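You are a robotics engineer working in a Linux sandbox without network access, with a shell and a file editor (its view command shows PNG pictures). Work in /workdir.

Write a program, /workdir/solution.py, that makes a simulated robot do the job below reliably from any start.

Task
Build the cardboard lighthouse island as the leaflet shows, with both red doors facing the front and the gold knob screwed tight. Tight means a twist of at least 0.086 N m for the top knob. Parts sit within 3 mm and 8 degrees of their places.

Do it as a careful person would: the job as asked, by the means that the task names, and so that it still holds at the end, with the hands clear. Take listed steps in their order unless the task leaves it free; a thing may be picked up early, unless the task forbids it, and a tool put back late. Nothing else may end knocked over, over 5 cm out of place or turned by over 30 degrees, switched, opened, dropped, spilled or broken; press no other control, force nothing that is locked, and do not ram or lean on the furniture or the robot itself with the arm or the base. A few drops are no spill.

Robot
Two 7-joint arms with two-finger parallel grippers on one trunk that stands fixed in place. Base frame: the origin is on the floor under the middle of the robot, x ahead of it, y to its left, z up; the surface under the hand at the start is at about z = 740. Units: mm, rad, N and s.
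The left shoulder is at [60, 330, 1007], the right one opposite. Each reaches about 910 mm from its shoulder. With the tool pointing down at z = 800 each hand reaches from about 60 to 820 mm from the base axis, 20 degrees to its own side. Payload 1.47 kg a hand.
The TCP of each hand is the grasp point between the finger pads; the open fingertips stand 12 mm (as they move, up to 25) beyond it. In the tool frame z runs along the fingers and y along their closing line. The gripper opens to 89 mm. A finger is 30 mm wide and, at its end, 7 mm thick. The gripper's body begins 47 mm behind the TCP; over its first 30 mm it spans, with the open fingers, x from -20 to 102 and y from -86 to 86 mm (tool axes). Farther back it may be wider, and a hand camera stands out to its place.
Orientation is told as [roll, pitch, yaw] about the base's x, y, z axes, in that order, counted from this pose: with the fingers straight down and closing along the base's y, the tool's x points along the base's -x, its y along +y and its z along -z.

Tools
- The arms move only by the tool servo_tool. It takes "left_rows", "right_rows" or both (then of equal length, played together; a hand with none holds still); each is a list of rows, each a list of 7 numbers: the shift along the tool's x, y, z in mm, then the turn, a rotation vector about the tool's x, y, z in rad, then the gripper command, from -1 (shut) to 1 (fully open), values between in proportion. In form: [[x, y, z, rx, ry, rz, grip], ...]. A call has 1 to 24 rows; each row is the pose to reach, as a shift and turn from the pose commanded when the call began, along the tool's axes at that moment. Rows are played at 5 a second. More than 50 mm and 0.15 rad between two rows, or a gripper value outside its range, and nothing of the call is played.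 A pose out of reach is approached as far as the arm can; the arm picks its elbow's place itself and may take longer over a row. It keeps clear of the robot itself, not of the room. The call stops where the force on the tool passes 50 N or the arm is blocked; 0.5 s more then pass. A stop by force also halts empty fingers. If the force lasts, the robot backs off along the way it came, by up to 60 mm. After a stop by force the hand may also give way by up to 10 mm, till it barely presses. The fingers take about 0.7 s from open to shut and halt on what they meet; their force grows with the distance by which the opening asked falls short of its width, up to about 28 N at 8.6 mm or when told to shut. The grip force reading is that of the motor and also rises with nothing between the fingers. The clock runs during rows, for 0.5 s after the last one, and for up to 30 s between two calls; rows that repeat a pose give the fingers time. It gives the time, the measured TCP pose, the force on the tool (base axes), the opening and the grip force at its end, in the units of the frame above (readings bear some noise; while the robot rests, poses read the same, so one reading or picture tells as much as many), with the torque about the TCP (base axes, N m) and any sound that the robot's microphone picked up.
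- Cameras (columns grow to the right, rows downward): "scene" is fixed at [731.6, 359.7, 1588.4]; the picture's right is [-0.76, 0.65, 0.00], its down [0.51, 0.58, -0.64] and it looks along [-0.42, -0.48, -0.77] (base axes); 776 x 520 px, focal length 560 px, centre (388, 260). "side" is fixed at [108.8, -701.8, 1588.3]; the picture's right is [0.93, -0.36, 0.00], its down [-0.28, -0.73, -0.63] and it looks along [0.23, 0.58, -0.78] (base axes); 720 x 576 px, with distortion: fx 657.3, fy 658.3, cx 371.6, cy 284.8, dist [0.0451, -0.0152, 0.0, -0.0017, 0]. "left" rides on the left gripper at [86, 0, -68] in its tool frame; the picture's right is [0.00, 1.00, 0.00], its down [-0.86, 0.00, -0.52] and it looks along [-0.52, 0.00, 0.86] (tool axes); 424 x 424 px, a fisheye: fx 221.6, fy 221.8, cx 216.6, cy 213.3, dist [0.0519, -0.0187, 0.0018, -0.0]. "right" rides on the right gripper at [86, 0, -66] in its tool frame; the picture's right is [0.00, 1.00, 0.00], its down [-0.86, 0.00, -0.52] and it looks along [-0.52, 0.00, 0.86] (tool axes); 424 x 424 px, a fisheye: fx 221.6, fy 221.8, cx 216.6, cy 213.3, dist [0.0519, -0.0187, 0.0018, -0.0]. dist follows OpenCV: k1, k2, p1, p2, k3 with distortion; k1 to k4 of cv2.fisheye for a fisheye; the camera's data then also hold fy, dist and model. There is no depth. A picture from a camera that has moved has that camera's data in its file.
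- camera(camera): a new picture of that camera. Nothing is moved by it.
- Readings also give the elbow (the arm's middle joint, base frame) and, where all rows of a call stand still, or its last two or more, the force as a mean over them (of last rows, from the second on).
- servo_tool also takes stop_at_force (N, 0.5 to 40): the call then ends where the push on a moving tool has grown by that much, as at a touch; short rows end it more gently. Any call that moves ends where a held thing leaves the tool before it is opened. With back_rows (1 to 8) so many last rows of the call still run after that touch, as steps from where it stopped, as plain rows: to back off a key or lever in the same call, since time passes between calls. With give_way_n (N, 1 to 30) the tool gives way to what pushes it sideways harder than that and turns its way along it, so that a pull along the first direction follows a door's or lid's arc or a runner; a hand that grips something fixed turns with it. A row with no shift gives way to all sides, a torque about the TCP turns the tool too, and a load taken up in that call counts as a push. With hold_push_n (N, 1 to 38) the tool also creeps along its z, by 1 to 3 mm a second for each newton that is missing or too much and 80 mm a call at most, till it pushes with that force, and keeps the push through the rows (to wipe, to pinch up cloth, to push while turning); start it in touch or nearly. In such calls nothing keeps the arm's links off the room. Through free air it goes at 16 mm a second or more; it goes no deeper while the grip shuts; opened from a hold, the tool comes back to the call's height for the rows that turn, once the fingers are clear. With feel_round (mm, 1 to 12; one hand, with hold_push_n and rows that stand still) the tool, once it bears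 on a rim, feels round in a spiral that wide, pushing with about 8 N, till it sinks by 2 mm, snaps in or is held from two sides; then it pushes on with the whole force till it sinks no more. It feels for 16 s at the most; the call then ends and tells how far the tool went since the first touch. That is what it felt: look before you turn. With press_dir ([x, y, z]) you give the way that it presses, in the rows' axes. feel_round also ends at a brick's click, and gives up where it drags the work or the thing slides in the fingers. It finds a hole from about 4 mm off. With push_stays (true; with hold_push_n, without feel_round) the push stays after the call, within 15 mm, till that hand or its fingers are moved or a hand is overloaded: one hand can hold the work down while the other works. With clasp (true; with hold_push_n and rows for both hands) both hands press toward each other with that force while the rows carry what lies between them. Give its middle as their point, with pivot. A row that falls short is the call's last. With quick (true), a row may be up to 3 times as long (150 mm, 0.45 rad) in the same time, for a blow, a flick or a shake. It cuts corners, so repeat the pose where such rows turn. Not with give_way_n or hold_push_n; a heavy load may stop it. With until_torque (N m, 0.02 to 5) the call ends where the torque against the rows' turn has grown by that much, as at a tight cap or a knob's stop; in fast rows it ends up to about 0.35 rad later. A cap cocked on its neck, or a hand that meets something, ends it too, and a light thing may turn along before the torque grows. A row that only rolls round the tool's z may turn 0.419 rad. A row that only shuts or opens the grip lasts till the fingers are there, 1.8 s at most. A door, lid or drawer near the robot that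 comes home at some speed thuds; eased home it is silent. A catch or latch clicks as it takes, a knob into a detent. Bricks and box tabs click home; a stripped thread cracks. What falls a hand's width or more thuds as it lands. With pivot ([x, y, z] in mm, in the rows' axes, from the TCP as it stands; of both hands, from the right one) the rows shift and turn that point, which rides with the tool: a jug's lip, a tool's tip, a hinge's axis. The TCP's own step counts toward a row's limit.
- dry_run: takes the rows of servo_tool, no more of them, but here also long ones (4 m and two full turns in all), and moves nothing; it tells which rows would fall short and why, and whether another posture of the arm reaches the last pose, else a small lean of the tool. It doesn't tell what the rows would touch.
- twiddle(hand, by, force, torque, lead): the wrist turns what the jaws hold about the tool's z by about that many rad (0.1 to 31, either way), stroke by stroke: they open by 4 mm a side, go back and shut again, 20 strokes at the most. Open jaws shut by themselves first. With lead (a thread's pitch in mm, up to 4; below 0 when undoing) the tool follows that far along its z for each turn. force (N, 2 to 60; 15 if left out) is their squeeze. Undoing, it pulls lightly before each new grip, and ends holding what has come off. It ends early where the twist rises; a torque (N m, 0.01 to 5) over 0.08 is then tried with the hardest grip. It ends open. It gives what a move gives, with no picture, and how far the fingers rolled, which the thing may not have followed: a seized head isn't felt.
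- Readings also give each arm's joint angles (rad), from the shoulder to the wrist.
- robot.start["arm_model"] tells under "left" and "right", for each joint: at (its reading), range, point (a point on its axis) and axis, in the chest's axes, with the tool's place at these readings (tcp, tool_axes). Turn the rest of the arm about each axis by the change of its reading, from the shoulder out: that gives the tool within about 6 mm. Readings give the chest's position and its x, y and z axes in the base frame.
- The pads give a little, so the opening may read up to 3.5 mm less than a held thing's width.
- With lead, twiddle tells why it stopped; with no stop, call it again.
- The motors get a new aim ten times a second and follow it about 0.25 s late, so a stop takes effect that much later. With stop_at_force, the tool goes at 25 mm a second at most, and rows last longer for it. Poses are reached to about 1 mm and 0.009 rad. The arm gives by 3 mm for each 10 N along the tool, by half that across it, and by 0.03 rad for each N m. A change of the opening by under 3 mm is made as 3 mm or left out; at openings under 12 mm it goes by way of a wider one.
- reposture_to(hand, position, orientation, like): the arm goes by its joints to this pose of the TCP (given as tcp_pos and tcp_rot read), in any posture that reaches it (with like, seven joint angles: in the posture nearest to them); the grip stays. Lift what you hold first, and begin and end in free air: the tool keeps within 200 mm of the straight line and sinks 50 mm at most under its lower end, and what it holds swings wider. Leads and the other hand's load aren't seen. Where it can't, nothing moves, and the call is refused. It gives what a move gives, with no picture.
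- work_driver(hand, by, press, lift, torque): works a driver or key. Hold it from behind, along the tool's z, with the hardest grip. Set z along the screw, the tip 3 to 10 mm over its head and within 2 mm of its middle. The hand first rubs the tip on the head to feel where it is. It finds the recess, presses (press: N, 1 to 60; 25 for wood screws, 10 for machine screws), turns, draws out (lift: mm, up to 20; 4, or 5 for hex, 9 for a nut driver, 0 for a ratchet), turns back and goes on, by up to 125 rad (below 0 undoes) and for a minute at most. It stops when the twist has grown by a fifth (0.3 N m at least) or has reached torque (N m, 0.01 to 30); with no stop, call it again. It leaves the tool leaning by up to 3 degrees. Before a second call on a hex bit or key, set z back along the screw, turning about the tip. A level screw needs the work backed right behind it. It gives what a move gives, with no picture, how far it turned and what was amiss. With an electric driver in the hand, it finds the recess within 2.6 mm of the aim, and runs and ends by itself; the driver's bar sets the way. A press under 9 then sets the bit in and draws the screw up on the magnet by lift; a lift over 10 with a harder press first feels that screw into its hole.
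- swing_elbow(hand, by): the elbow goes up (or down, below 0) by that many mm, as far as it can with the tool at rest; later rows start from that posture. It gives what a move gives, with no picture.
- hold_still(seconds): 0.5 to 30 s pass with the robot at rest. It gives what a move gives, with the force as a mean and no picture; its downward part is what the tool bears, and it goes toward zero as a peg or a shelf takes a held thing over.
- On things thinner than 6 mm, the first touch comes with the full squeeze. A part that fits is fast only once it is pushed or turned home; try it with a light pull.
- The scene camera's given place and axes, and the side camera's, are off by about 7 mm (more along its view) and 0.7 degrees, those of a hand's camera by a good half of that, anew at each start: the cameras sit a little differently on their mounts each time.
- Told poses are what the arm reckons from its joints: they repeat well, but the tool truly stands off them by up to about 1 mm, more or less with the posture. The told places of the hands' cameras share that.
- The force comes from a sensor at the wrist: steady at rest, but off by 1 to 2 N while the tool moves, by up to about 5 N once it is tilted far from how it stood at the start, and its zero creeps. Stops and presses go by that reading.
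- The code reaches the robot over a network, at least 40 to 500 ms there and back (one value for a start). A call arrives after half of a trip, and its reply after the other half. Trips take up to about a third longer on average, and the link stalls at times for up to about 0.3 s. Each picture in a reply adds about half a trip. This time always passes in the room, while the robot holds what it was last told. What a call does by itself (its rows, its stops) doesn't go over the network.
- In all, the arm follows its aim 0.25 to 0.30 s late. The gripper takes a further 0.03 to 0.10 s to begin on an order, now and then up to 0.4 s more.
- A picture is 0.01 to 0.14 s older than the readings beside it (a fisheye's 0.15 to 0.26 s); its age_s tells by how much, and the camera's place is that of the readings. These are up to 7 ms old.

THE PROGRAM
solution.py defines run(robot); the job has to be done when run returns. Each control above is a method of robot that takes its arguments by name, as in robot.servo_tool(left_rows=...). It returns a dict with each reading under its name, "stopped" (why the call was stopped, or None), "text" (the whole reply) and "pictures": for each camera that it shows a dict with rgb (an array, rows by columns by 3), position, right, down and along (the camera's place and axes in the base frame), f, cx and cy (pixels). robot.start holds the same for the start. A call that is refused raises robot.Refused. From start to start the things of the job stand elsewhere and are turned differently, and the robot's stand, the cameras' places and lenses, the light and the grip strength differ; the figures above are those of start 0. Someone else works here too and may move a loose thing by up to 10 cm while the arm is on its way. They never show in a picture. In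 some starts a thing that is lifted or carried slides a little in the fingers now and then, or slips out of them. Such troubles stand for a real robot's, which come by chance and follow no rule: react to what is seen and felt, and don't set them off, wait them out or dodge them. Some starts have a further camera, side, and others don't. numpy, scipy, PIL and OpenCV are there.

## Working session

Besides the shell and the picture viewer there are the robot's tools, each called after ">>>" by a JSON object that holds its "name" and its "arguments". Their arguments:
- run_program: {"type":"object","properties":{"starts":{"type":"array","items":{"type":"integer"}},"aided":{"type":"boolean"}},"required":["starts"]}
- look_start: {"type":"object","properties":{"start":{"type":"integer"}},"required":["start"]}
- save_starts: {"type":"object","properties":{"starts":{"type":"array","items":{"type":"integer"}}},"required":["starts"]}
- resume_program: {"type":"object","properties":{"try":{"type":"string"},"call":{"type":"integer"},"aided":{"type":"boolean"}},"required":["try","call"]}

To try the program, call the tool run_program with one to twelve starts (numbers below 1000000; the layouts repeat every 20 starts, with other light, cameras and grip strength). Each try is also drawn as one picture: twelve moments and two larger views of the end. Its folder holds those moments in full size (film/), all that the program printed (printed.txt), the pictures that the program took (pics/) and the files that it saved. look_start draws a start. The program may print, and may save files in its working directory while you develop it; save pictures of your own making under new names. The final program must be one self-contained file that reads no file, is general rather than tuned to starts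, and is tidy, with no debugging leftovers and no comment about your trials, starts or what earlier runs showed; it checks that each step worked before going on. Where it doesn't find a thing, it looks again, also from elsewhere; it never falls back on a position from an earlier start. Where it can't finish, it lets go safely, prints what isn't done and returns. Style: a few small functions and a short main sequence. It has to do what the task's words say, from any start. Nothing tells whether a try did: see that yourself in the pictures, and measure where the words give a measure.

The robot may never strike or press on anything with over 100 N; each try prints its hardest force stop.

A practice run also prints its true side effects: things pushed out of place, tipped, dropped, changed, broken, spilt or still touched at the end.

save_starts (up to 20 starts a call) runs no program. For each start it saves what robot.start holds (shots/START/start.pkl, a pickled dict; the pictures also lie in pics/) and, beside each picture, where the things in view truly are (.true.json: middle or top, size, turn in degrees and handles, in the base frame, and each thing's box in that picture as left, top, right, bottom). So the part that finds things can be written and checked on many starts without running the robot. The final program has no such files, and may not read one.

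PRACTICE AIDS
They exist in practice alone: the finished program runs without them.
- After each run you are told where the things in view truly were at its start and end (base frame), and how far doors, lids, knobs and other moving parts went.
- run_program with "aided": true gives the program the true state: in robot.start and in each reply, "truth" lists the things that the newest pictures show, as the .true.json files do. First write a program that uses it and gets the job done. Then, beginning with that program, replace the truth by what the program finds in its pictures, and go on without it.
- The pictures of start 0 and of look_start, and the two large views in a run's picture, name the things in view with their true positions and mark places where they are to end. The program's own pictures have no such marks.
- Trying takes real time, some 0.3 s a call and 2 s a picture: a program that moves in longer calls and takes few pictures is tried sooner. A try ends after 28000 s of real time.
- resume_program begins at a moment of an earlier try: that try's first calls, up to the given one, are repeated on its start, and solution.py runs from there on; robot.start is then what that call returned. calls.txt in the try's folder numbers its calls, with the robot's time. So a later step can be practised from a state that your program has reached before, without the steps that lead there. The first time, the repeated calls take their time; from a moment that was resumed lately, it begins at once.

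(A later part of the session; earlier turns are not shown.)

```bash
cd /workdir/dev; cat src/60_plan.py src/70_table.py
```

```text
# ---------------------------------------------------------------- room for the hand, and grasps

MARGINS, TIGHTNESS = (2, 4, 8, 14), np.array([3, 1.2, 0.3, 0])
MEETING_PLACE = np.array([330, 0, MAT_GUESS + 320])


class Room:
    """The heights of all that stands on the table, widened by each of the margins."""

    def __init__(self, board, bodies):
        cells = grid((-100, 1100), (-750, 750), 0, 2)
        heights = np.full(cells.shape[:2], board[2, 3] + TABLE, np.float32)
        for shape, pose in bodies:
            for solid in shape.solids:
                i, j = self.cells(apply(pose, solid.corners))
                window = np.s_[max(i.min() - 2, 0):i.max() + 3, max(j.min() - 2, 0):j.max() + 3]
                heights[window] = np.maximum(heights[window], solid.top(pose, cells[window], 1))
        discs = [cv2.getStructuringElement(cv2.MORPH_ELLIPSE, (margin + 1, margin + 1)) for margin in MARGINS]
        self.heights = np.dstack([cv2.dilate(heights, kernel) for kernel in discs])

    @staticmethod
    def cells(points):
        return np.clip((points[:, :2] + (101, 751)) // 2, 0, (599, 749)).astype(int).T

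    def rise(self, hand, tool, points):
        """For each margin, how far the tool has to rise for these points of it to be clear."""
        spare = np.where(points[:, 2] < -45, 8, 2)
        points = np.vstack([apply(tool, points) - spare[:, None] * (0, 0, 1), hand.wrist_points(tool)])
        return (self.heights[tuple(self.cells(points))] - points[:, 2:]).max(0)


@functools.lru_cache(None)
def grasps(name, by_stem):
    """(cost, the tool's pose in the part's frame, width) of each way to hold a part."""
    part, found = PARTS[name], []
    grips = [(0, 16, yaw, 6) for yaw in range(0, 360 // part.turns, 15)] if by_stem else part.grips
    for bottom, top, yaw, width in grips:
        tip, band = fingertip(width), np.outer(np.linspace(bottom, top, 40), (0, 0, 1))
        for pitch, aside, deep in itertools.product(range(-120, 121, 15), (0, -9, 9), np.arange(-2, 8, 1.5)):
            grasp = (frame(band.mean(0), (0, 0, yaw * DEG)) @ DOWN @ frame(turn=(0, pitch * DEG, 0))
                     @ frame((aside, 0, deep - tip)))
            x, _, z = apply(inv(grasp), band).T
            held = np.mean((abs(x) < 14) & (z < tip)) * (top - bottom)
            awkward = 1.5 * (grasp[2, 0] < 0) + 3 * abs(grasp[2, 2] - 0.45) - 0.1 * min(deep, 3) if by_stem else 0
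            if held > 3.5:
                found.append((0.2 * max(12 - held, 0) - 0.01 * held + 0.04 * abs(aside) + awkward, grasp, width))
    return found


def lean_cost(tools):
    lean = np.arccos(np.clip(-tools[..., 2, 2], -1, 1))
    return np.where(lean < 63 * DEG, 0.7 * (lean / (30 * DEG)) ** 2, np.inf)


def best_pose(hand, room, tools, width, may_rise, headroom):
    """(cost, tool) of the best among the tool's poses. It may stop short by may_rise and needs headroom above."""
    best, points = (np.inf, None), hand_points(round(width), round(width + GAP))
    for cost, tool in zip(lean_cost(tools), tools):
        if cost < best[0] and abs(hand.wound(tool) - np.pi) < 152 * DEG and hand.overreach(up(headroom) @ tool) < 0:
            rise = room.rise(hand, tool, points).clip(0)
            cost += np.where(rise <= may_rise, TIGHTNESS + 0.025 * rise, np.inf).min()
            cost += 0.03 * abs(hand.wound(tool) - np.pi)
            cost += sum(norm((tool - bad)[:2, 3]) < 30 and norm(turn_of(inv(bad) @ tool)) < 0.4 for bad in hand.shunned)
            if cost < best[0]:
                best = cost, tool
    return best


def alike(name, pose, flipped_too=False):
    """The poses in which a part looks the same as in this one."""
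    part = PARTS[name]
    count = 1 if part.door else part.turns
    sides = [pose, pose @ up(part.height) @ DOWN] if flipped_too and part.reversible else [pose]
    return np.array([side @ spin(2 * np.pi * i / count) for side in sides for i in range(count)])


def seat_limits(step):
    """How far above its place a part may be left to slide down its peg, and the headroom needed."""
    return max(step.caught - 12, 0), step.stroke + 35


class Plan:
    """A hand's best grasp to take a part from a source pose and to set it at a step's seat; one may be left out.

    suits is a further test of the grasp and its width."""

    def __init__(self, hand, room, step, source=None, seat=None, suits=None):
        by_stem = seat is None and bool(PARTS[step.name].stem)
        ends = [] if source is None else [(alike(step.name, source, flipped_too=True), 1.6 * by_stem, 60)]
        ends += [] if seat is None else [(alike(step.name, seat), *seat_limits(step))]
        options = [(cost, cost + sum(lean_cost(end[0] @ grasp).min() for end in ends), grasp, width)
                   for cost, grasp, width in grasps(step.name, by_stem)]
        self.hand, self.cost, self.grasp, self.width, self.take, unsuited = hand, 12, None, 0, None, []
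        for cost, bound, grasp, width in sorted(options, key=lambda option: option[1]):
            if bound >= self.cost:
                break
            if any(np.allclose(grasp[:3, :3], other[:3, :3]) for other in unsuited):
                continue
            tools = []
            for poses, may_rise, headroom in ends:
                if cost < self.cost:
                    more, tool = best_pose(hand, room, poses @ grasp, width, may_rise, headroom)
                    cost, tools = cost + more, tools + [tool]
            points = apply(grasp, hand_points(round(width + 3)))
            if cost < self.cost and all(solid.depth(points).max() < 0 for solid in PARTS[step.name].solids):
                if not suits or suits(grasp, width):
                    self.cost, self.grasp, self.width, self.take = cost, grasp, width, tools[0]
                else:
                    unsuited.append(grasp)

    def __bool__(self):
        return self.take is not None


def hands_apart(between, giver_width, taker_width):
    """Whether the taker's way in to a pose in the giver's frame and the giver's way out are clear of each other."""
    solids = fingers(round(giver_width + GAP)) + [PALM] + BEHIND_PALM
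    points = hand_points(round(taker_width + GAP))
    margins = np.where(points[:, 2] < -45, 12, 2.5)
    poses = [up(out) @ between @ up(-back) for out, back in ((0, 0), (0, 25), (20, 0))]
    return all((solid.depth(apply(T, points)) < -margins).all() for T in poses for solid in solids)


def plan_meeting(giver, taker, name, held, held_width, grasp, width):
    """The giver's pose that offers a part which it holds by one grasp, and the taker's pose for another; or None."""
    options, load = [], Thing(name, inv(held))
    for between in alike(name, load.pose) @ grasp:
        for lean, yaw in itertools.product((30, 45, 60, 72), range(0, 360, 30)):
            offer = frame(turn=(-giver.side * lean * DEG, 0, 0)) @ tool_at((0, 0, 0), yaw * DEG)
            offer[:3, 3] = MEETING_PLACE - apply(offer, load.middle)
            take = offer @ between
            if take[1, 2] * taker.side < -0.3 and take[2, 2] < -0.4:
                twists = np.array([giver.wound(offer), taker.wound(take)]) - np.pi
                cost = (lean * DEG) ** 2 + norm(split_lean(take)[1]) ** 2 + 0.3 * twists @ twists
                options += [(cost, offer, between)] if max(abs(twists)) < 120 * DEG else []
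    for _, offer, between in sorted(options, key=lambda option: option[0])[:60]:
        if hands_apart(between, held_width, width):
            return offer, offer @ between
    return None


# ---------------------------------------------------------------- what is on the table

ALOFT = 300
COLUMN = Shape([disc(150, 700, 1100)])
SEARCHES = (12, sorted({part.colour for part in PARTS.values()}), 0.45), (38, ['fir'], 0.45), (38, ['cream'], 0.15)


def retried(action, tries):
    for number in range(tries - 1):
        try:
            return action(number)
        except Trouble as trouble:
            print(f'Trying again: {trouble}.')
    return action(tries - 1)


class Table:
    """What is known of the base, the built and the loose parts, and the ways of the hands among them.

    site is the board's pose at the beginning; the base may slide away from it, the things round it stay."""

    def __init__(self, robot):
        self.hands = [Hand(robot, 'left'), Hand(robot, 'right')]
        self.steps, self.model = leaflet_steps(), BASE
        self.site, self.board, self.loose = None, None, []

    @property
    def screens(self):
        return [(self.model, self.board), (HOLDER, self.site), (LEAFLET, self.site)]

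    def floor(self, points):
        """The height of the table, mat, sea or island under the points."""
        tops = [MAT.solids[0].top(self.site, points)] + [solid.top(self.board, points) for solid in BASE.solids[:2]]
        return np.max(tops, 0).clip(self.site[2, 3] + TABLE)

    def room(self, without=None):
        loose = [(thing.part, thing.pose) for thing in self.loose if thing is not without]
        columns = [(COLUMN, frame(hand.shoulder * (1, 1, 0))) for hand in self.hands]
        return Room(self.site, [(MAT, self.site)] + self.screens + loose + columns)

    def free_spot(self, room, hand):
        """The place on the mat with most room round it, on a hand's side."""
        def crowding(place):
            heights = room.heights[tuple(room.cells(place + patch))][:, -1]
            return np.maximum(heights, place[2]).mean() + 0.003 * norm(place - hand.rest[:3, 3])

        patch = grid((-50, 51), (-50, 51), 0, 10).reshape(-1, 3)
        return min(apply(self.site, grid((-125, 60), (-300, 301), 0, 25).reshape(-1, 3)), key=crowding)

    def other(self, hand):
        return self.hands[hand is self.hands[0]]

    def nearer_hand(self, point):
        return min(self.hands, key=lambda hand: norm(hand.shoulder - point))

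    def way(self, hand, goal):
        """Poses that take a hand and its load over all that is in the way to a goal."""
        room, points, poses = self.room(), hand.points, [hand.pose] + hand.path(hand.pose, goal, 35)
        floor = self.site[2, 3] + 40
        heights = [pose[2, 3] + max(room.rise(hand, pose, points)[-1] + 10, floor - apply(pose, points)[:, 2].min(), 0)
                   for pose in poses]
        heights = ndimage.maximum_filter1d(heights, 3)
        heights = np.minimum(np.maximum.accumulate(heights), np.maximum.accumulate(heights[::-1])[::-1])
        return [hand.within_reach(up(z - pose[2, 3]) @ pose) for pose, z in zip(poses, heights)] + [goal]

    def aloft(self, hand, tool):
        """The pose, raised till the hand and its load are well above everything."""
        return hand.within_reach(up(max(self.site[2, 3] + ALOFT - apply(tool, hand.points)[:, 2].min(), 0)) @ tool)

    def reach(self, hand, goal):
        """Takes a hand to a goal: low for a load or a short way, else high up and by the joints."""
        start = hand.pose
        if hand.load or norm((goal - start)[:3, 3]) < 120 and not hand.twisted:
            if hand.go(*self.way(hand, goal)) or hand.reply['stopped']:
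                return hand.arrive(goal)
            print('      short', hand.name, hand.joints)  #LOG
            hand.go(*self.way(hand, start))
        hand.move(*self.way(hand, self.aloft(hand, hand.pose)))
        hand.reposture(self.aloft(hand, goal))
        if not hand.is_at(goal):
            hand.move(*self.way(hand, goal))

    def park(self, hand):
        if not hand.is_at(hand.rest):
            self.reach(hand, hand.rest)

    def travel(self, hand, goal):
        self.park(self.other(hand))
        hand.goal = goal
        self.reach(hand, goal)

    def look_from(self, hand, tool):
        self.travel(hand, hand.within_reach(tool))
        return hand.look()

    def peek(self, hand, point, yaw, height=60):
        """Looks down at a point from as near as is clear, with the camera on the side that the yaw gives."""
        wound = np.clip(hand.wound(tool_at(point, yaw)), 30 * DEG, 330 * DEG)
        tool = hand.within_reach(hand.upright_at(point + (0, 0, height), wound))
        rise = self.room().rise(hand, tool, hand_points(round(hand.asked)))[-1]
        return self.look_from(hand, up(max(rise + 15, 0)) @ tool)

    def see_board(self, view, near, screens=()):
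        """The board's pose as this view shows it, exact near a given point; follows the base if it has slid."""
        for doubt, reaches in (1, (4, 3, 2, 1.5, 1.5)), (6, (16, 12, 8, 6, 4, 3, 2, 1.5, 1.5)):
            sigma = [1.5 * doubt, 1.5 * doubt, 1, 0.003, 0.003, 0.006 * doubt]
            board, support = fit_pose([view], self.model, self.board, sigma, reaches, screens, frame(near))
            shift = apply(board @ inv(self.board), near) - near
            print(f'      board {support.mean():.2f} n {len(support)}', shift, turn_of(board @ inv(self.board)) * 1000)  #LOG
            if support.mean() > 0.5:
                turn = spin(yaw_of(board @ inv(self.board)))
                self.board = frame(near + shift * (1, 1, 0)) @ turn @ frame(-near) @ self.board
                return up(shift[2]) @ self.board
        raise BaseMoved('the base is no longer where it was')

    def find_base(self):
        """Looks for the base from high up."""
        for x, y in itertools.product((400, 520), (-100, 100, -300, 300)):
            hand = self.nearer_hand(np.array([x, y, 1000]))
            self.other(hand).reposture(self.other(hand).rest)
            hand.reposture(hand.within_reach(hand.upright_at((x, y, 1090), np.pi / 4)))
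            view = hand.look()
            board = spot_base(view)
            if board is not None:
                return fit_pose([view], self.model, board, [8, 8, 0, 0, 0, 0.03], (8, 6, 4, 3, 2))[0]
        raise Trouble('the base is nowhere to be seen')

    def is_taken(self, point, things):
        """Whether a point belongs to one of the things or to what is built."""
        on_board = apply(inv(self.board), [point])
        return (any(thing.covers(point, 3) for thing in things)
                or any(solid.depth(on_board)[0] > 0 for solid in self.model.solids))

    def notice(self, views, xs, ys):
        """Brings the loose parts up to date within an area of the site."""
        xs, ys, screens = np.clip(xs, -212, 280), np.clip(ys, -500, 500), self.screens
        wanted, seen, elsewhere, fits = [step.name for step in self.steps], [], [], []
        for thing in self.loose:
            x, y, _ = apply(inv(self.site), thing.middle)
            near = best_views(views, apply(thing.pose, thing.part.body), screens)
            if near and xs[0] < x < xs[1] and ys[0] < y < ys[1]:
                height, tilt = (0.5, 0.02) if thing.part.stem or tilt_of(thing.pose) > 0.1 else (0.02, 0.002)
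                again = refit(thing, near, screens, [2, 2, height, tilt, tilt, 0.05], (4, 3, 2, 1.5))
                print(f'      again {thing.name} {thing.match:.2f}>{again.match:.2f}', again.middle - thing.middle)  #LOG
                (seen if again.match > max(0.7 * thing.match, GOOD_MATCH) else fits).append(again)
            else:
                elsewhere.append(thing)
        for height, colours, quorum in SEARCHES:
            missing = [name for name in sorted(set(wanted)) if PARTS[name].height >= height
                       and wanted.count(name) > sum(thing.name == name for thing in seen)]
            colours = [colour for colour in colours if any(PARTS[name].colour == colour for name in missing)]
            plane = apply(self.site, grid(xs, ys, 0, 3))
            plane[..., 2] = self.floor(plane) + height
            for colour, spot in spots(views, screens, self.site, plane, colours, quorum):
                if not any(thing.covers(spot) for thing in seen + elsewhere):
                    names = [name for name in missing if PARTS[name].colour == colour]
                    fits += identify(views, screens, self.floor, spot, names)
        for thing in sorted(fits, key=lambda thing: -thing.evidence):
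            free = wanted.count(thing.name) > sum(other.name == thing.name for other in seen)
            if thing.match > GOOD_MATCH and free and not self.is_taken(thing.middle, seen + elsewhere):
                seen.append(thing)
                if thing.part.door:
                    showing = [view for view in views if colour_match([view], thing.part, thing.pose) > 0.3]
                    thing.pose = thing.pose @ spin(door_turn(thing, showing, screens) or 0)
                print(f'      new {thing.name} {thing.match:.2f}', thing.middle, round(tilt_of(thing.pose) / DEG))  #LOG
        self.loose = seen + elsewhere

    def begin(self):
        """Finds the board, fits the cameras' mounts to it and lists the loose parts."""
        start = [View(hand.robot.start['pictures'][hand.name], hand.pose, hand.mount, OPEN) for hand in self.hands]
        boards = [pose for pose in map(spot_base, start) if pose is not None]
        for hand in self.hands:
            hand.go(hand.within_reach(up(max(1080 - hand.pose[2, 3], 0)) @ hand.pose))
            hand.reposture(hand.rest)
        self.site = self.board = boards[0] if boards else self.find_base()
        surveys = [retried(functools.partial(self.survey, hand), 3) for hand in self.hands[::-1]]
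        board = np.mean([board for board, _ in surveys], 0)
        self.site = self.board = frame(board[:3, 3], (0, 0, yaw_of(board)))
        for board, views in surveys:
            for view in views:
                view.camera = self.site @ inv(board) @ view.camera
        self.notice(surveys[0][1] + surveys[1][1], (-300, 300), (-500, 500))

    def survey(self, hand, attempt):
        if attempt:
            self.park(hand)
            self.site = self.board = self.find_base()
        return hand.calibrate(hand.viewpoints(self.board, attempt), self.travel)

    def look_around(self, point):
        hand = self.nearer_hand(point)
        views = [self.peek(hand, point, hand.yaw_for(point, wound * DEG), 170) for wound in (70, 180, 290)]
        self.notice(views, *np.add.outer(apply(inv(self.site), point)[:2], (-170, 170)))

    def find(self, name, attempt):
        """The best match of a loose part; the hands look over the table if there is none."""
        for hand in [*self.hands, None]:
            known = [thing for thing in self.loose if thing.name == name]
            if known:
                return max(known, key=lambda thing: thing.match)
            if hand:
                hand.asked = OPEN
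                views = [self.look_from(hand, tool) for tool in hand.viewpoints(self.board, attempt + 1)]
                self.notice(views, (-300, 300), sorted((-130 * hand.side, 500 * hand.side)))
        raise Trouble(f'the {name} is nowhere to be seen')

    def confirm(self, thing, views):
        """The thing as close views show it; if it is gone, the surroundings are searched."""
        self.notice(views, *np.add.outer(apply(inv(self.site), thing.middle)[:2], (-90, 90)))
        for other in self.loose:
            if other.name == thing.name and norm(other.middle - thing.middle) < 8:
                return other
        self.look_around(thing.middle)
        raise Trouble(f'the {thing.name} is no longer where it was')
```

```bash
cd /workdir/dev; cat src/80_job.py; cat build.py rec.py
```

```text
# ---------------------------------------------------------------- taking parts


def face_door(table, thing):
    """The thing with its frame turned to its door, which is looked at from near."""
    hand = table.nearer_hand(thing.middle)
    for more in 0, np.pi, np.pi / 2, -np.pi / 2:
        view = table.peek(hand, thing.middle, yaw_of(thing.pose) + more)
        thing = table.confirm(thing, [view])
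        others = [(other.part, other.pose) for other in table.loose if other is not thing]
        door = door_turn(thing, [view], table.screens + others)
        if door is not None:
            thing.pose = thing.pose @ spin(door)
            return thing
    raise Trouble(f'no door is seen on the {thing.name}')


def plan_taking_over(table, room, giver, held, width):
    """The other hand's plan to set the next part, with a grasp that it can get while the giver holds the part so."""
    taker, step = table.other(giver), table.steps[0]
    meeting = functools.partial(plan_meeting, giver, taker, step.name, held, width)
    return Plan(taker, room, step, seat=table.board @ step.place, suits=meeting)


def plan_standing(table, room, hand, held, width):
    """The poses (one or none) of a hand that stands the next part, held so, on a free spot of the mat."""
    tools = frame(table.free_spot(room, hand)) @ [spin(yaw * DEG) @ held for yaw in range(0, 360, 15)]
    tool = best_pose(hand, room, tools, width, 3, 60)[1]
    return [] if tool is None or PARTS[table.steps[0].name].stem else [tool]


def choose_plan(table, step, thing):
    """The best plan to take a thing, and what has to follow before it can be set: nothing, set_down or hand_over."""
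    room = table.room(without=thing)
    for seat, test, sequel in [(table.board @ step.place, None, None), (None, plan_standing, set_down),
                               (None, plan_taking_over, hand_over), (None, None, set_down)]:
        plans = [Plan(hand, room, step, thing.pose, seat, test and functools.partial(test, table, room, hand))
                 for hand in table.hands]
        if any(plans):
            return min(filter(None, plans), key=lambda plan: plan.cost - (plan.hand.goal is not None)
                       + 0.006 * norm(plan.hand.shoulder - thing.middle)), sequel
    return None, None


def grip(table, plan, thing, lift=24):
    """Closes the fingers on a thing and lifts it a little."""
    hand, closing = plan.hand, plan.take[:3, 1]
    outward = unit((0, 0, 1) - closing[2] * closing)
    clearance = max(apply(thing.pose, thing.part.corners)[:, 2].max() + 33 - plan.take[2, 3], 15)
    hand.asked = plan.width + GAP
    table.travel(hand, frame(outward * clearance) @ plan.take)
    if not hand.go(plan.take, step=8, stop_at_force=5) and not hand.is_at(plan.take):
        raise Trouble(f'the fingers met something beside the {thing.name}')
    if not hand.close_on(plan.width):
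        raise Trouble(f'the fingers did not close on the {thing.name}')
    hand.load = Thing(thing.name, inv(hand.pose) @ plan.take @ inv(plan.grasp))
    hand.load.pose[1, 3] = inv(plan.grasp)[1, 3]
    table.loose = [other for other in table.loose if other is not thing]
    hand.move(frame(outward * lift) @ hand.pose, step=8)
    hand.check_load()


def see_load(hand):
    """Looks at what the hand holds and follows it if it has slid in the fingers; returns the view.

    A picture tells little about the distance, so the load is hardly moved along the line of sight."""
    def fitted(across, pitch, sigma, reaches):
        pivot = view.tool @ facing @ frame((across, 0, 0), (0, pitch, 0))
        pose, support = fit_pose([view], load.part, pivot @ inv(facing) @ load.pose, sigma, reaches, (), pivot)
        moved = inv(view.tool) @ pose @ inv(load.pose)
        doubt = 0.004 * norm(apply(moved, load.middle) - load.middle) + 0.3 * norm(turn_of(moved))
        return support.mean() - doubt, moved

    view, load = hand.look(), hand.load
    hand.check_load()
    sight = load.middle - hand.mount[:3, 3]
    facing = frame(load.middle, (0, np.arctan2(sight[0], sight[2]), 0))
    fits = [fitted(0, 0, [1, 1, 0.03, 0.005, 0.01, 0.005], (4, 3, 2, 1.5, 1.5))]
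    for across, pitch in itertools.product((-8, -4, 0, 4, 8), (-0.2, 0, 0.2)) if fits[0][0] < 0.65 else ():
        merit, moved = fitted(across, pitch, [2, 1, 0.2, 0.01, 0.06, 0.01], (6, 4, 3, 2, 1.5))
        fits.append((merit - 0.06, moved))
    merit, moved = max(fits, key=lambda found: found[0])
    print(f'      held {fits[0][0]:.2f}/{merit:.2f}', np.r_[apply(moved, load.middle) - load.middle, turn_of(moved) / DEG].round(1), hand.opening)  #LOG
    load.pose = moved @ load.pose
    return view


def hand_over(table, giver):
    """Passes a part to the other hand, which takes it so that it can set it."""
    taker, name, held = table.other(giver), giver.load.name, inv(giver.load.pose)
    plan = plan_taking_over(table, table.room(), giver, held, giver.width)
    if not plan:
        raise Trouble(f'the {name} cannot be passed to the {taker.name} hand')
    offer, take = plan_meeting(giver, taker, name, held, giver.width, plan.grasp, plan.width)
    grasp = inv(offer @ giver.load.pose) @ take
    table.travel(giver, offer)
    see_load(giver)
    offered = Thing(name, giver.pose @ giver.load.pose)
    taker.asked = plan.width + GAP + 6
    taker.move(offered.pose @ grasp @ up(-60))
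    views, sigma = [taker.look()], np.array([4, 4, 4, 0.02, 0.02, 0.02])
    offered = refit(fit_silhouette(offered, views, sigma), views, [(Shape(fingers(round(giver.width))), giver.pose)], sigma / 4, (3, 2, 1.5))
    print(f'      offered {offered.match:.2f}', offered.middle - apply(giver.pose, giver.load.middle), [round(norm(split_lean(t)[1]) / DEG) for t in (offer, taker.pose)], round(giver.wound(offer) / DEG), round(taker.wound(taker.pose) / DEG))  #LOG
    taken = taker.go(offered.pose @ grasp, step=8, stop_at_force=4) and taker.close_on(plan.width)
    if taken:
        taker.load = Thing(name, inv(grasp))
    leaving = giver if taken else taker
    leaving.let_go()
    leaving.move(leaving.pose @ up(-70), step=15)
    table.park(leaving)
    if not taken:
        raise Trouble(f'the {name} could not be passed on')


def look_closely(table, step, thing):
    """The thing as the hand that is to take it sees it, from where it will come and, if it is slim, from the side."""
    plan, _ = choose_plan(table, step, thing)
    hand = plan.hand if plan else table.nearer_hand(thing.middle)
    yaws = [split_lean(plan.take)[0] if plan else 0]
    if thing.part.stem:
        yaws.insert(0, yaws[0] + np.pi / 2 * hand.side * np.sign(np.pi - hand.wound(tool_at(thing.middle, yaws[0]))))
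    hand.asked = min(plan.width + GAP, OPEN) if plan and not thing.part.stem else OPEN
    return table.confirm(thing, [table.peek(hand, thing.middle, yaw) for yaw in yaws])


def take(table, step, attempt):
    """Finds a step's part and gets it into a hand that can set it."""
    thing = table.find(step.name, attempt)
    thing = face_door(table, thing) if thing.part.door else look_closely(table, step, thing)
    plan, sequel = choose_plan(table, step, thing)
    if not plan:
        raise Trouble(f'no grasp reaches the {step.name}')
    hand = plan.hand  #LOG
    print(f'   plan {sequel and sequel.__name__} {hand.name} cost {plan.cost:.1f} match {thing.match:.2f} lean', round(norm(split_lean(plan.take)[1]) / DEG), 'wound', round(hand.wound(plan.take) / DEG), inv(plan.grasp)[:3, 3].round(), thing.middle.round(1), 'tilt', round(tilt_of(thing.pose) / DEG))  #LOG
    grip(table, plan, thing)
    if sequel:
        sequel(table, plan.hand)
    if sequel is set_down:
        raise Trouble(f'the {step.name} had to be moved to a freer spot')


# ---------------------------------------------------------------- setting parts

NEAR_MISSES = np.vstack([np.zeros((2, 3)), ring(1.1, 0, count=5), ring(2.3, 0, count=8)])


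def aim(table, step, hand, place, stuck=False):
    """Looks at the load and the base; returns the tool's pose with the load at a place on the board.

    A load that is stuck lies where the line of sight to it meets the peg's axis, or else the peg's top."""
    view, load = see_load(hand), hand.load
    pose = view.tool @ load.pose
    board = table.see_board(view, apply(table.board @ place, (0, 0, step.meets)), [(load.part, pose)])
    if stuck:
        miss, sight = (board @ place - pose)[:3, 3], (pose - view.camera)[:3, 3] / (pose - view.camera)[2, 3]
        rise = miss[:2] @ sight[:2] / (sight[:2] @ sight[:2] + 0.1)
        rise = rise if rise - miss[2] < step.caught else miss[2] + step.meets
        print(f'      stuck at {-miss[2]:.1f} > {rise - miss[2]:.1f} meets {step.meets:.1f}', (sight * rise - miss)[:2])  #LOG
        load.pose = inv(view.tool) @ frame(sight * np.clip(rise, -7, 7)) @ pose
    seated = board @ place @ inv(load.pose)
    hand.mount = up(0.4 * (board - table.board)[2, 3]) @ hand.mount
    return seated


def line_up(table, step, hand):
    """Carries the load over its place; returns that place on the board and the tool's pose for it."""
    may_rise, headroom = seat_limits(step)
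    for _ in range(3):
        tools = alike(step.name, table.board @ step.place) @ inv(hand.load.pose)
        tool = best_pose(hand, table.room(), tools, hand.width, may_rise + 3, headroom)[1]
        if tool is None:
            raise Trouble(f'the {step.name} cannot be set as it is held')
        place = inv(table.board) @ tool @ hand.load.pose
        table.travel(hand, up(step.stroke + 20) @ tool)
        seated = aim(table, step, hand, place)
        if norm((seated - tool)[:3, 3]) < 5 and norm(turn_of(seated @ inv(tool))) < 4 * DEG:
            return place, seated
    raise Trouble(f'the {step.name} keeps sliding in the fingers')


def lower(step, hand, seated, lowest, force):
    """Lowers the load, slowly where it meets its peg or hole, till it is down or stuck."""
    for _ in range(4):
        heights = [(hand.pose - seated)[2, 3]]
        while heights[-1] > lowest:
            heights.append(max(heights[-1] - (1.2 if -4 < heights[-1] - step.meets < 10 else 4), lowest))
        if hand.go(*[up(z) @ seated for z in heights], stop_at_force=force - 1):
            break
        touched = hand.pose[2, 3]
        hand.press_down(force)
        if hand.pose[2, 3] > touched - 1.2:
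            break
    print(f'      push left {(hand.pose - seated)[2, 3]:.1f} lowest {lowest:.1f} meets {step.meets:.1f}', (hand.pose - seated)[:2, 3], hand.reply[hand.name + '_ft_force'])  #LOG
    hand.check_load()


def push_on(table, step, hand):
    """Sets the load as far down as the hand has room, trying round about if it catches, and lets go."""
    place, seated = line_up(table, step, hand)
    points = hand_points(round(hand.width), round(hand.width + GAP))
    lowest = max(min(table.room().rise(hand, seated, points)[0], seat_limits(step)[0] + 2), step.rests - 1)
    hand.move(up(step.stroke + 8) @ seated, step=8)
    for number, miss in enumerate(NEAR_MISSES):
        on = (hand.pose - seated)[2, 3] < step.caught
        lower(step, hand, seated if on else frame(miss) @ seated, lowest, min(4 + number / 2, 7))
        if (hand.pose - seated)[2, 3] > lowest + 2.5:
            seated = aim(table, step, hand, place, stuck=True)
        if (hand.pose - seated)[2, 3] < max(lowest + 3.2, step.caught if on else 0):
            hand.let_go()
            return hand.rise(50)
        if (hand.pose - seated)[2, 3] > step.caught:
            hand.move(up(3) @ hand.pose)
    raise Trouble(f"the {step.name} doesn't go on")


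def see_seat(table, step, view):
    """A step's place as a view shows it, and the part as it is seen there."""
    seat, part = table.board @ step.place, PARTS[step.name]
    seat = table.see_board(view, seat[:3, 3], [(part, seat)]) @ step.place
    tilt = 0.04 if part.stem else 0.02
    seen = refit(Thing(step.name, seat @ up(step.rests / 2)), [view], table.screens,
                 [0.7, 0.7, 3, tilt, tilt, 0.05], (6, 4, 3, 2, 1.5), seat)
    print(f'      seated {seen.match:.2f}', (inv(seat) @ seen.pose)[:3, 3], turn_of(inv(seat) @ seen.pose) / DEG)  #LOG
    return seat, seen


def is_seated(table, step, hand, yaws):
    """Whether the part sits at its place, as seen from where the hand is (None) or with one of the yaws."""
    for yaw in yaws:
        top = apply(table.board @ step.place, (0, 0, PARTS[step.name].height))
        seat, seen = see_seat(table, step, hand.look() if yaw is None else table.peek(hand, top, yaw))
        if seen.match > (0.22 if step.name == 'fir tree' else 0.45) and norm((seen.pose - seat)[:3, 3]) < 4.5 + step.rests:
            return True
    return False


def mind_door(table, step):
    """Looks at a seated part's door from the front, and turns the part on its rod till the door faces that way."""
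    hand = table.nearer_hand(apply(table.board, step.place[:3, 3]))
    for _ in range(5):
        hand.asked = OPEN
        view = table.peek(hand, apply(table.board @ step.place, (-85, 0, 0)), yaw_of(table.board))
        seat, seen = see_seat(table, step, view)
        door = door_turn(seen, [view], table.screens)
        if door is None:
            break
        askew = wrap(yaw_of(inv(seat) @ seen.pose) + door)
        print(f'      door {askew / DEG:.1f}')  #LOG
        if abs(askew) < 4 * DEG or seen.part.turns != ROUND:
            return
        thing = Thing(step.name, seat @ spin(askew))
        plans = [Plan(each, table.room(), step, thing.pose, seat) for each in table.hands]
        plan = min(plans, key=lambda plan: plan.cost)
        if not plan:
            break
        print(f'   plan {plan.hand.name} cost {plan.cost:.1f} lean', round(norm(split_lean(plan.take)[1]) / DEG), 'wound', round(plan.hand.wound(plan.take) / DEG), inv(plan.grasp)[:3, 3].round())  #LOG
        grip(table, plan, thing, lift=1.5)
        plan.hand.go(up(1.5) @ seat @ inv(plan.hand.load.pose))
        plan.hand.let_go()
        plan.hand.rise(50)
    raise Trouble(f"the {step.name}'s door doesn't face the front")


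def tighten(table, step):
    """Screws the knob down with the fingers, centring them anew every two turns."""
    hand, rolled = table.nearer_hand(apply(table.board, step.place[:3, 3])), 0
    hand.width, hand.asked = 24.5, 24.5 + GAP
    view = table.peek(hand, apply(table.board @ step.place, (0, 0, 15)), hand.yaw_for(table.board[:3, 3], np.pi))
    for _ in range(7):
        seat = table.see_board(view, apply(table.board, step.place[:3, 3])) @ step.place
        hand.go(tool_at(apply(seat, (0, 0, 34)), split_lean(hand.pose)[0]), step=8, stop_at_force=6)
        hand.order('twiddle', hand=hand.name, by=12, torque=0.13, lead=1)
        stopped, rolled = hand.reply['stopped'], rolled + hand.reply['fingers rolled']
        hand.let_go()
        view = hand.look()
        seen = refit(Thing(step.name, seat @ up(2)), [view], [], [0.7, 0.7, 3, 0.01, 0.01, 0], (6, 4, 3, 2, 1.5))
        gap = (seen.pose - seat)[2, 3]
        print(f'      twiddle {rolled:.1f} gap {gap:.1f} match {seen.match:.2f}', stopped, (hand.pose - seat)[:3, 3])  #LOG
        if stopped and 'torque asked' in stopped and (gap < 3 or rolled > 30):
            return hand.rise(50)
        if stopped:
            raise Trouble(f'the knob stopped early ({stopped})')
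    raise Trouble("the knob doesn't get tight")


# ---------------------------------------------------------------- the job


def set_down(table, hand):
    """Stands or else lays the load on a free spot of the mat."""
    room, load = table.room(), hand.load
    lying = hand.upright_at(table.free_spot(room, hand) + (0, 0, 40), np.pi / 2)
    tool = [*plan_standing(table, room, hand, inv(load.pose), hand.width), lying][0]
    table.travel(hand, up(40) @ tool)
    hand.go(up(-20) @ tool, step=2, stop_at_force=3)
    table.loose.append(Thing(load.name, hand.pose @ load.pose, 0.5))
    hand.let_go()
    hand.rise(50)


def clear_hands(table, keep_load):
    """Gets the hands free and out of the way."""
    for hand in table.hands:
        if hand.load and not hand.holds:
            hand.load = None
        if hand.holds and not hand.load:
            hand.set_fingers(hand.opening + GAP)
        table.park(hand)
    for hand in table.hands:
        if hand.load and not keep_load:
            set_down(table, hand)
            table.park(hand)


def recover(table, trouble, attempt):
    for hand in table.hands:
        hand.shunned += [hand.goal] if hand.goal is not None else []
        hand.goal = None
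    clear_hands(table, keep_load=attempt % 2 == 1)
    if isinstance(trouble, BaseMoved):
        table.board = table.find_base()
    if isinstance(trouble, Slipped):
        table.look_around(np.append(trouble.point[:2], table.floor(trouble.point)))


def set_part(table, step, attempt):
    """Gets a step's part to its place, going on from however the last attempt ended."""
    if not any(hand.load for hand in table.hands):
        hand = table.nearer_hand(apply(table.board, step.place[:3, 3]))
        if attempt and is_seated(table, step, hand, [attempt - 1]):
            return
        take(table, step, attempt)
    hand = next(hand for hand in table.hands if hand.load)
    push_on(table, step, hand)
    yaw = split_lean(hand.pose)[0]
    if not is_seated(table, step, hand, [None, 0, yaw + np.pi / 2, yaw - np.pi / 2]):
        raise Trouble(f'the {step.name} is not at its place')


def build(table, step):
    """Does one step of the leaflet, trying again as long as that makes sense."""
    print('==', step.name, table.hands[0].robot.n, round(max(h.reply['time_s'] for h in table.hands)))  #LOG
    last = None
    for hand in table.hands:
        hand.goal, hand.shunned = None, []
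    for attempt in range(9):
        try:
            if attempt:
                recover(table, last, attempt)
            set_part(table, step, attempt)
            if PARTS[step.name].door:
                mind_door(table, step)
            if step.name == 'gold knob':
                tighten(table, step)
            table.model = table.model.joined(PARTS[step.name], step.place)
            return
        except Trouble as trouble:
            print(f'Trouble with the {step.name}: {trouble}.')
            last = trouble
    raise last


def run(robot):
    table = Table(robot)
    try:
        table.begin()
    except Trouble as trouble:
        return print(f'Nothing is built: {trouble}.')
    finish(table)


def finish(table):
    try:
        while table.steps:
            save_state(table, len(table.steps))  #LOG
            build(table, table.steps[0])
            table.steps.pop(0)
        print('The lighthouse island is built.')
    except Trouble:
        print('Stopping. Not done:', ', '.join(step.name for step in table.steps))
    try:
        clear_hands(table, keep_load=False)
    except Trouble as trouble:
        print(f'The hands are not clear: {trouble}.')
#!/usr/bin/env python3
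# build.py [extra.py ...] : dev build (with recorder and LOG lines); build.py final : clean build
import glob,sys,re,os
os.chdir('/workdir/dev')
src=''.join(open(f).read() for f in sorted(glob.glob('src/*.py')))
open('sol.py','w').write(src)
if sys.argv[1:]==['final']:
    src=''.join(l for l in src.splitlines(True) if not l.rstrip().endswith('#LOG'))
else:
    src+=''.join('\n\n'+open(f).read() for f in sys.argv[1:])+open('rec.py').read()
open('../solution.py','w').write(src); compile(src,'solution.py','exec'); print(len(src.splitlines()),'lines')


# ---- dev recorder
import pickle as _pk, time as _tm, traceback as _tb
np.set_printoptions(precision=2, suppress=True, linewidth=170)
class _Rec:
    def __init__(s, r):
        s._r = r; s.start = r.start; s.Refused = r.Refused; s.n = 0; s.f = open('rec.pkl', 'wb'); _pk.dump(('start', {}, r.start), s.f)
    def __getattr__(s, k):
        def call(**kw):
            try: rep = getattr(s._r, k)(**kw)
            except s.Refused as e:
                _pk.dump((k, kw, 'REFUSED ' + str(e)), s.f); s.f.flush(); raise
            s.n += 1; _pk.dump((k, kw, rep), s.f); s.f.flush(); return rep
        return call
_run = run
def run(robot):
    _run(_Rec(robot))
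import types as _ty, sys as _sy
_m = _ty.ModuleType('sol'); _m.__dict__.update(globals()); _sy.modules['sol'] = _m
Step.__new__.__defaults__ = (0, 0)
for _c in (Table, Hand, Thing, Part, Shape, Solid, Plan, View, Step): _c.__module__ = 'sol'
def load_state(robot, path):
    n, table, more = _pk.load(open('/workdir/runs/' + path, 'rb')); robot.n = n
    for h in table.hands: h.robot = robot
    for t in table.loose + [m for m in more if isinstance(m, Thing)]: t.part = PARTS[t.name]
    table.steps = leaflet_steps()[-len(table.steps):]
    return (table, *more)
def save_state(table, tag, *more):
    robot = table.hands[0].robot
    for h in table.hands: h.robot = None
    open('states.txt', 'a').write(f'{tag} {robot.n}\n')
    _pk.dump((robot.n, table, more), open(f'state_{tag}.pkl', 'wb'))
    for h in table.hands: h.robot = robot
import builtins as _bi
def print(*a, **k):
    with open('log.txt', 'a') as f: _bi.print(*a, file=f)
    if not str(a[0]).startswith((' ', '==', 'left', 'right')): _bi.print(*a)
```

```bash
cd /workdir; ls -la runs/027_start78 runs/027_start78/pics | head -70; cat runs/027_start78/printed.txt; tail -8 runs/027_start78/calls.txt; cat dev/dv.py dev/drop.py dev/t7.py dev/t8.py
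```

```text
runs/027_start78:
total 13504
drwxr-xr-x  4 agent agent     4096 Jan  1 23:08 .
drwxr-xr-x 61 agent agent     4096 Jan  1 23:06 ..
-rw-r--r--  1 agent agent     1211 Jan  1  1970 calls.txt
drwxr-xr-x  2 agent agent     4096 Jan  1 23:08 film
-rw-r--r--  1 agent agent  1434997 Jan  1  1970 film.png
-rw-r--r--  1 agent agent      300 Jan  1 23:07 log.txt
drwxr-xr-x  2 agent agent     4096 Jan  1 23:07 pics
-rw-r--r--  1 agent agent        0 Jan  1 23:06 printed.txt
-rw-r--r--  1 agent agent 12278387 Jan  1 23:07 rec.pkl
-rw-r--r--  1 agent agent    85167 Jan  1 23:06 solution.py

runs/027_start78/pics:
total 5704
drwxr-xr-x 2 agent agent   4096 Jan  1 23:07 .
drwxr-xr-x 4 agent agent   4096 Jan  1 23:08 ..
-rw-r--r-- 1 agent agent    263 Jan  1  1970 000_left.json
-rw-r--r-- 1 agent agent 247385 Jan  1  1970 000_left.png
-rw-r--r-- 1 agent agent    269 Jan  1  1970 000_right.json
-rw-r--r-- 1 agent agent 252363 Jan  1  1970 000_right.png
-rw-r--r-- 1 agent agent    195 Jan  1  1970 000_scene.json
-rw-r--r-- 1 agent agent 499291 Jan  1  1970 000_scene.png
-rw-r--r-- 1 agent agent    273 Jan  1  1970 000_side.json
-rw-r--r-- 1 agent agent 666007 Jan  1  1970 000_side.png
-rw-r--r-- 1 agent agent    270 Jan  1  1970 010_right.json
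-rw-r--r-- 1 agent agent 255874 Jan  1  1970 010_right.png
-rw-r--r-- 1 agent agent    275 Jan  1  1970 015_right.json
-rw-r--r-- 1 agent agent 258918 Jan  1  1970 015_right.png
-rw-r--r-- 1 agent agent    275 Jan  1  1970 018_right.json
-rw-r--r-- 1 agent agent 256710 Jan  1  1970 018_right.png
-rw-r--r-- 1 agent agent    272 Jan  1  1970 023_right.json
-rw-r--r-- 1 agent agent 265341 Jan  1  1970 023_right.png
-rw-r--r-- 1 agent agent    273 Jan  1  1970 028_right.json
-rw-r--r-- 1 agent agent 254684 Jan  1  1970 028_right.png
-rw-r--r-- 1 agent agent    275 Jan  1  1970 033_right.json
-rw-r--r-- 1 agent agent 253859 Jan  1  1970 033_right.png
-rw-r--r-- 1 agent agent    273 Jan  1  1970 038_right.json
-rw-r--r-- 1 agent agent 252389 Jan  1  1970 038_right.png
-rw-r--r-- 1 agent agent    271 Jan  1  1970 040_right.json
-rw-r--r-- 1 agent agent 257430 Jan  1  1970 040_right.png
-rw-r--r-- 1 agent agent    269 Jan  1  1970 048_left.json
-rw-r--r-- 1 agent agent 252855 Jan  1  1970 048_left.png
-rw-r--r-- 1 agent agent    274 Jan  1  1970 053_left.json
-rw-r--r-- 1 agent agent 248203 Jan  1  1970 053_left.png
-rw-r--r-- 1 agent agent    269 Jan  1  1970 056_left.json
-rw-r--r-- 1 agent agent 242589 Jan  1  1970 056_left.png
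-rw-r--r-- 1 agent agent    269 Jan  1  1970 058_left.json
-rw-r--r-- 1 agent agent 250894 Jan  1  1970 058_left.png
-rw-r--r-- 1 agent agent    273 Jan  1  1970 063_left.json
-rw-r--r-- 1 agent agent 252488 Jan  1  1970 063_left.png
-rw-r--r-- 1 agent agent    273 Jan  1  1970 068_left.json
-rw-r--r-- 1 agent agent 245486 Jan  1  1970 068_left.png
-rw-r--r-- 1 agent agent    274 Jan  1  1970 073_left.json
-rw-r--r-- 1 agent agent 242647 Jan  1  1970 073_left.png
-rw-r--r-- 1 agent agent    267 Jan  1  1970 076_left.json
-rw-r--r-- 1 agent agent 259140 Jan  1  1970 076_left.png
53 90.7 s servo_tool
54 90.7 s camera
55 92.4 s servo_tool
56 94.7 s reposture_to
57 96.3 s servo_tool
58 96.3 s camera
59 99.8 s servo_tool
60 99.9 s camera
# dev helpers
import sys,pickle,json,glob,time; sys.path.insert(0,'/workdir/dev')
from sol import *
np.set_printoptions(precision=2,suppress=True,linewidth=190)
Step.__new__.__defaults__ = (0, 0)
def truth(s):
    out={}
    for f in glob.glob(f'/workdir/shots/{s%20}/pics/*.true.json'):
        for t in json.load(open(f))['things']: out[(t['name'],tuple(t['centre']))]=t
    return list(out.values())
SURV={0:'010',10:'010',12:'010',1:'011',3:'011',4:'011',11:'012',14:'012',19:'012'}
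def survey(s):
    import os
    c=f'/tmp/surv{s}.pkl'
    if not os.path.exists(c):
        d=pickle.load(open(f'/workdir/runs/{SURV[s]}_start{s}/survey.pkl','rb')); o=[]
        for n,(board,l) in d.items():
            mount=l[0][2]
            if SURV[s]=='010': mount=up(board[2,3]-749)@mount; board=up(749-board[2,3])@board
            views=[View(p,t,mount,OPEN) for p,t,_ in l]
            pl=lambda x:[inv(v.tool@mount@frame(x[:3],x[3:6]))@board@frame(x[6:9],x[9:]) for v in views]
            x,sup=fit([(v,BASE,()) for v in views],pl,[3,3,3,.01,.01,.01,3,3,.1 if SURV[s]=='010' else 3,.001,.001,.02],(4,3,2,1.5,1.5))
            mount=mount@frame(x[:3],x[3:6]); board=board@frame(x[6:9],x[9:]); print(s,n,board[:3,3],turn_of(board)*1000,round(sup.mean(),2))
            o+=[(p,t,mount) for p,t,_ in l]
        pickle.dump((board,o),open(c,'wb'))
    board,o=pickle.load(open(c,'rb'))
    return board,[View(p,t,m,OPEN) for p,t,m in o]
def records(run):
    f=open(f'/workdir/runs/{run}/rec.pkl','rb'); o=[]
    while True:
        try: o.append(pickle.load(f))
        except EOFError: return o
def overlay(view,items,z=3,centre=None,size=120):
    im=cv2.resize(view.rgb.clip(0,255).astype(np.uint8)[:,:,::-1],None,fx=z,fy=z,interpolation=cv2.INTER_CUBIC)
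    for sh,T in items:
        pts,_=sh.outline(apply(inv(T),view.camera[:3,3]),max(1.2,norm(T[:3,3]-view.camera[:3,3])/90))
        for u in (view.pixels(apply(T,pts))+.5)*z-.5: cv2.circle(im,tuple(np.round(u).astype(int)),1 if z>3 else 0,(255,0,255),-1)
    if centre is not None:
        c=np.clip(view.pixels(np.array([centre]))[0].astype(int),size//2,424-size//2)*z; h=size*z//2; im=im[c[1]-h:c[1]+h,c[0]-h:c[0]+h]
    return im
def sheet(f,ims,n):
    ims=list(ims)
    while len(ims)%n: ims.append(ims[0]*0)
    cv2.imwrite(f,np.vstack([np.hstack(ims[i:i+n]) for i in range(0,len(ims),n)]))
def state(path):
    n,t,more=pickle.load(open('/workdir/runs/'+path,'rb'))
    for x in t.loose+[m for m in more if isinstance(m,Thing)]: x.part=PARTS[x.name]
    t.steps=leaflet_steps()[-len(t.steps):]
    for h in t.hands: h.shunned=[]
    return (t,*more)
def run_views(run,table,off=0):
    """(call, hand, View) of each picture of a run"""
    R=[r for r in records(run) if not isinstance(r[2],str)]; op={'left':OPEN,'right':OPEN}; out=[]
    for i,(k,kw,rep) in enumerate(R):
        if k=='camera':
            if kw['camera'] not in op: continue
            h=table.hands[kw['camera']=='right']; p=rep['pictures'][h.name]
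            out.append((i+off,h.name,View(p,camera_frame(p)@inv(h.told_mount),h.mount,op[h.name],getattr(h,"tan",None))))
        elif 'left_grip_width' in rep: op={n:rep[n+'_grip_width'] for n in op}
    return out
def with_tan(run,t,off=0):
    V=run_views(run,t,off)
    for h in t.hands:
        if getattr(h,'tan',None) is None: h.tan=np.median(np.vstack([v.mat_tones(t.site) for v in [v for i,m,v in V if m==h.name][:8]]),0)
        for i,m,v in V:
            if m==h.name: v.tan=h.tan
    return V
def calls(run): return {int(l.split()[0]):int(l.split()[1]) for l in open(f'/workdir/runs/{run}/states.txt')}
# test patch: lets some parts fall on their first carry, to exercise the recovery
_reach, _dropped, _rng = Table.reach, set(), []
DROP_P = 0.25
def _dropping(self, hand, goal):
    if not _rng: _rng.append(np.random.default_rng(int(abs(hand.robot.start['left_tcp_pos'][0]) * 10 + hand.robot.start['pictures']['left']['rgb'].sum()) % 100000))
    key = len(self.steps)
    if hand.load and key not in _dropped:
        _dropped.add(key)
        if _rng[0].random() < DROP_P:
            poses = [hand.pose]
            for w in self.way(hand, goal): poses += hand.path(poses[-1], w, 45)
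            k = min(int(_rng[0].uniform(0.25, 0.85) * len(poses)) + 1, 20); poses = (poses + poses[-1:] * 3)[1:k + 3]
            rows = [[*map(float, T[:3, 3]), *map(float, turn_of(T)), float(2 * (hand.asked + (9 if i >= k - 2 else 0)) / OPEN - 1)] for i, T in enumerate(inv(hand.pose) @ p for p in poses)]
            hand.order('servo_tool', **{hand.name + '_rows': rows})
            print('   DROP', hand.load.name, hand.pose[:3, 3], 'board', self.board[:3, 3], hand.reply['stopped'])
            hand.set_fingers(hand.asked); hand.check_load()
    return _reach(self, hand, goal)
Table.reach = _dropping
from dv import *
t,=state('025_start53/state_6.pkl'); step=t.steps[0]
t.loose=[x for x in t.loose if x.name!='sail']
P=np.array([[0.48,-0.85,0.21,412.8],[-0.14,-0.31,-0.94,-227.08],[0.87,0.42,-0.26,771.45],[0,0,0,1]]); P[:3,:3]=Rotation.from_matrix(P[:3,:3]).as_matrix()
cases=[Thing('sail',P)]+[resting('sail',t.floor,np.array(p),spin(y*DEG)@frame(turn=(0,s*np.pi/2,0))) for p,y,s in (((400,-300,750),0,1),((400,-300,750),100,-1),((300,-150,750),200,1),((450,-300,750),290,-1),((400,150,750),45,1))]
for name in ('tower roof','cottage roof','buoy','gold knob','tower foot','cottage','chimney pot','boat','fir tree','large red drum','lantern drum'):
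    for tilt in ((90,180) if name!='fir tree' else (65,114)): cases.append(resting(name,t.floor,np.array((330,-300,750.)),spin(1)@frame(turn=(0,tilt*DEG,0))))
allsteps=leaflet_steps()
for th in cases:
    k=[s.name for s in allsteps].index(th.name); step=allsteps[k]; t.model=BASE
    for s in allsteps[:k]: t.model=t.model.joined(PARTS[s.name],s.place)
    t.loose=[]; t.steps=allsteps[k:]
    t0=time.time(); plan,seq=choose_plan(t,step,th); t1=time.time()
    if not plan: print(th.name,round(tilt_of(th.pose)/DEG),'none',t1-t0); continue
    print(th.name,round(tilt_of(th.pose)/DEG),plan.hand.name,seq and seq.__name__,round(plan.cost,1),split_lean(plan.take)[1]/DEG,inv(plan.grasp)[:3,3],round(t1-t0,1))
from dv import *
t,=state('025_start53/state_6.pkl'); allsteps=leaflet_steps(); t.loose=[]
for k in (18,19):
    step=allsteps[k]; t.model=BASE
    for s in allsteps[:k]: t.model=t.model.joined(PARTS[s.name],s.place)
    room=t.room(); th=resting('chimney pot',t.floor,np.array((330,-300,750.)),spin(1)@frame(turn=(0,90*DEG,0))); h=t.hands[1]
    print(th.pose[:3,3],t.site[2,3])
    for c,g,w in grasps('chimney pot',False):
        p=round(np.degrees(np.arccos(-g[2,2])))
        if p in (45,) and g[2,0]<0 and inv(g)[0,3]<0:
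            pts=hand_points(15,25); o=[]
            for P in (th.pose,t.board@step.place):
                T=[x for x in alike(step.name,P,True)@g if lean_cost(x)<50 and abs(h.wound(x)-np.pi)<152*DEG and h.overreach(up(50)@x)<0]
                r=[room.rise(h,x,pts)[0] for x in T]; x=T[np.argmin(r)]
                W=apply(x,pts); d=room.heights[tuple(room.cells(W))][:,0]-W[:,2]+np.where(pts[:,2]<-45,8,2)
                o+=[min(r),*pts[d.argmax()]]
            print(k,p,round(g[2,0],1),inv(g)[:3,3],round(c,1),np.array(o))
g=[g for c,g,w in grasps('chimney pot',False) if round(np.degrees(np.arccos(-g[2,2])))==45 and g[2,0]<0 and inv(g)[0,3]<0][0]
for x in alike(step.name,th.pose,True)@g:
    if lean_cost(x)<50:
        W=apply(x,pts); d=room.heights[tuple(room.cells(W))][:,0]-W[:,2]+np.where(pts[:,2]<-45,8,2)
        print(x[2,:3],round(h.wound(x)/DEG),round(h.overreach(x)),room.rise(h,x,pts),d.max(),pts[d.argmax()],W[d.argmax()])
```

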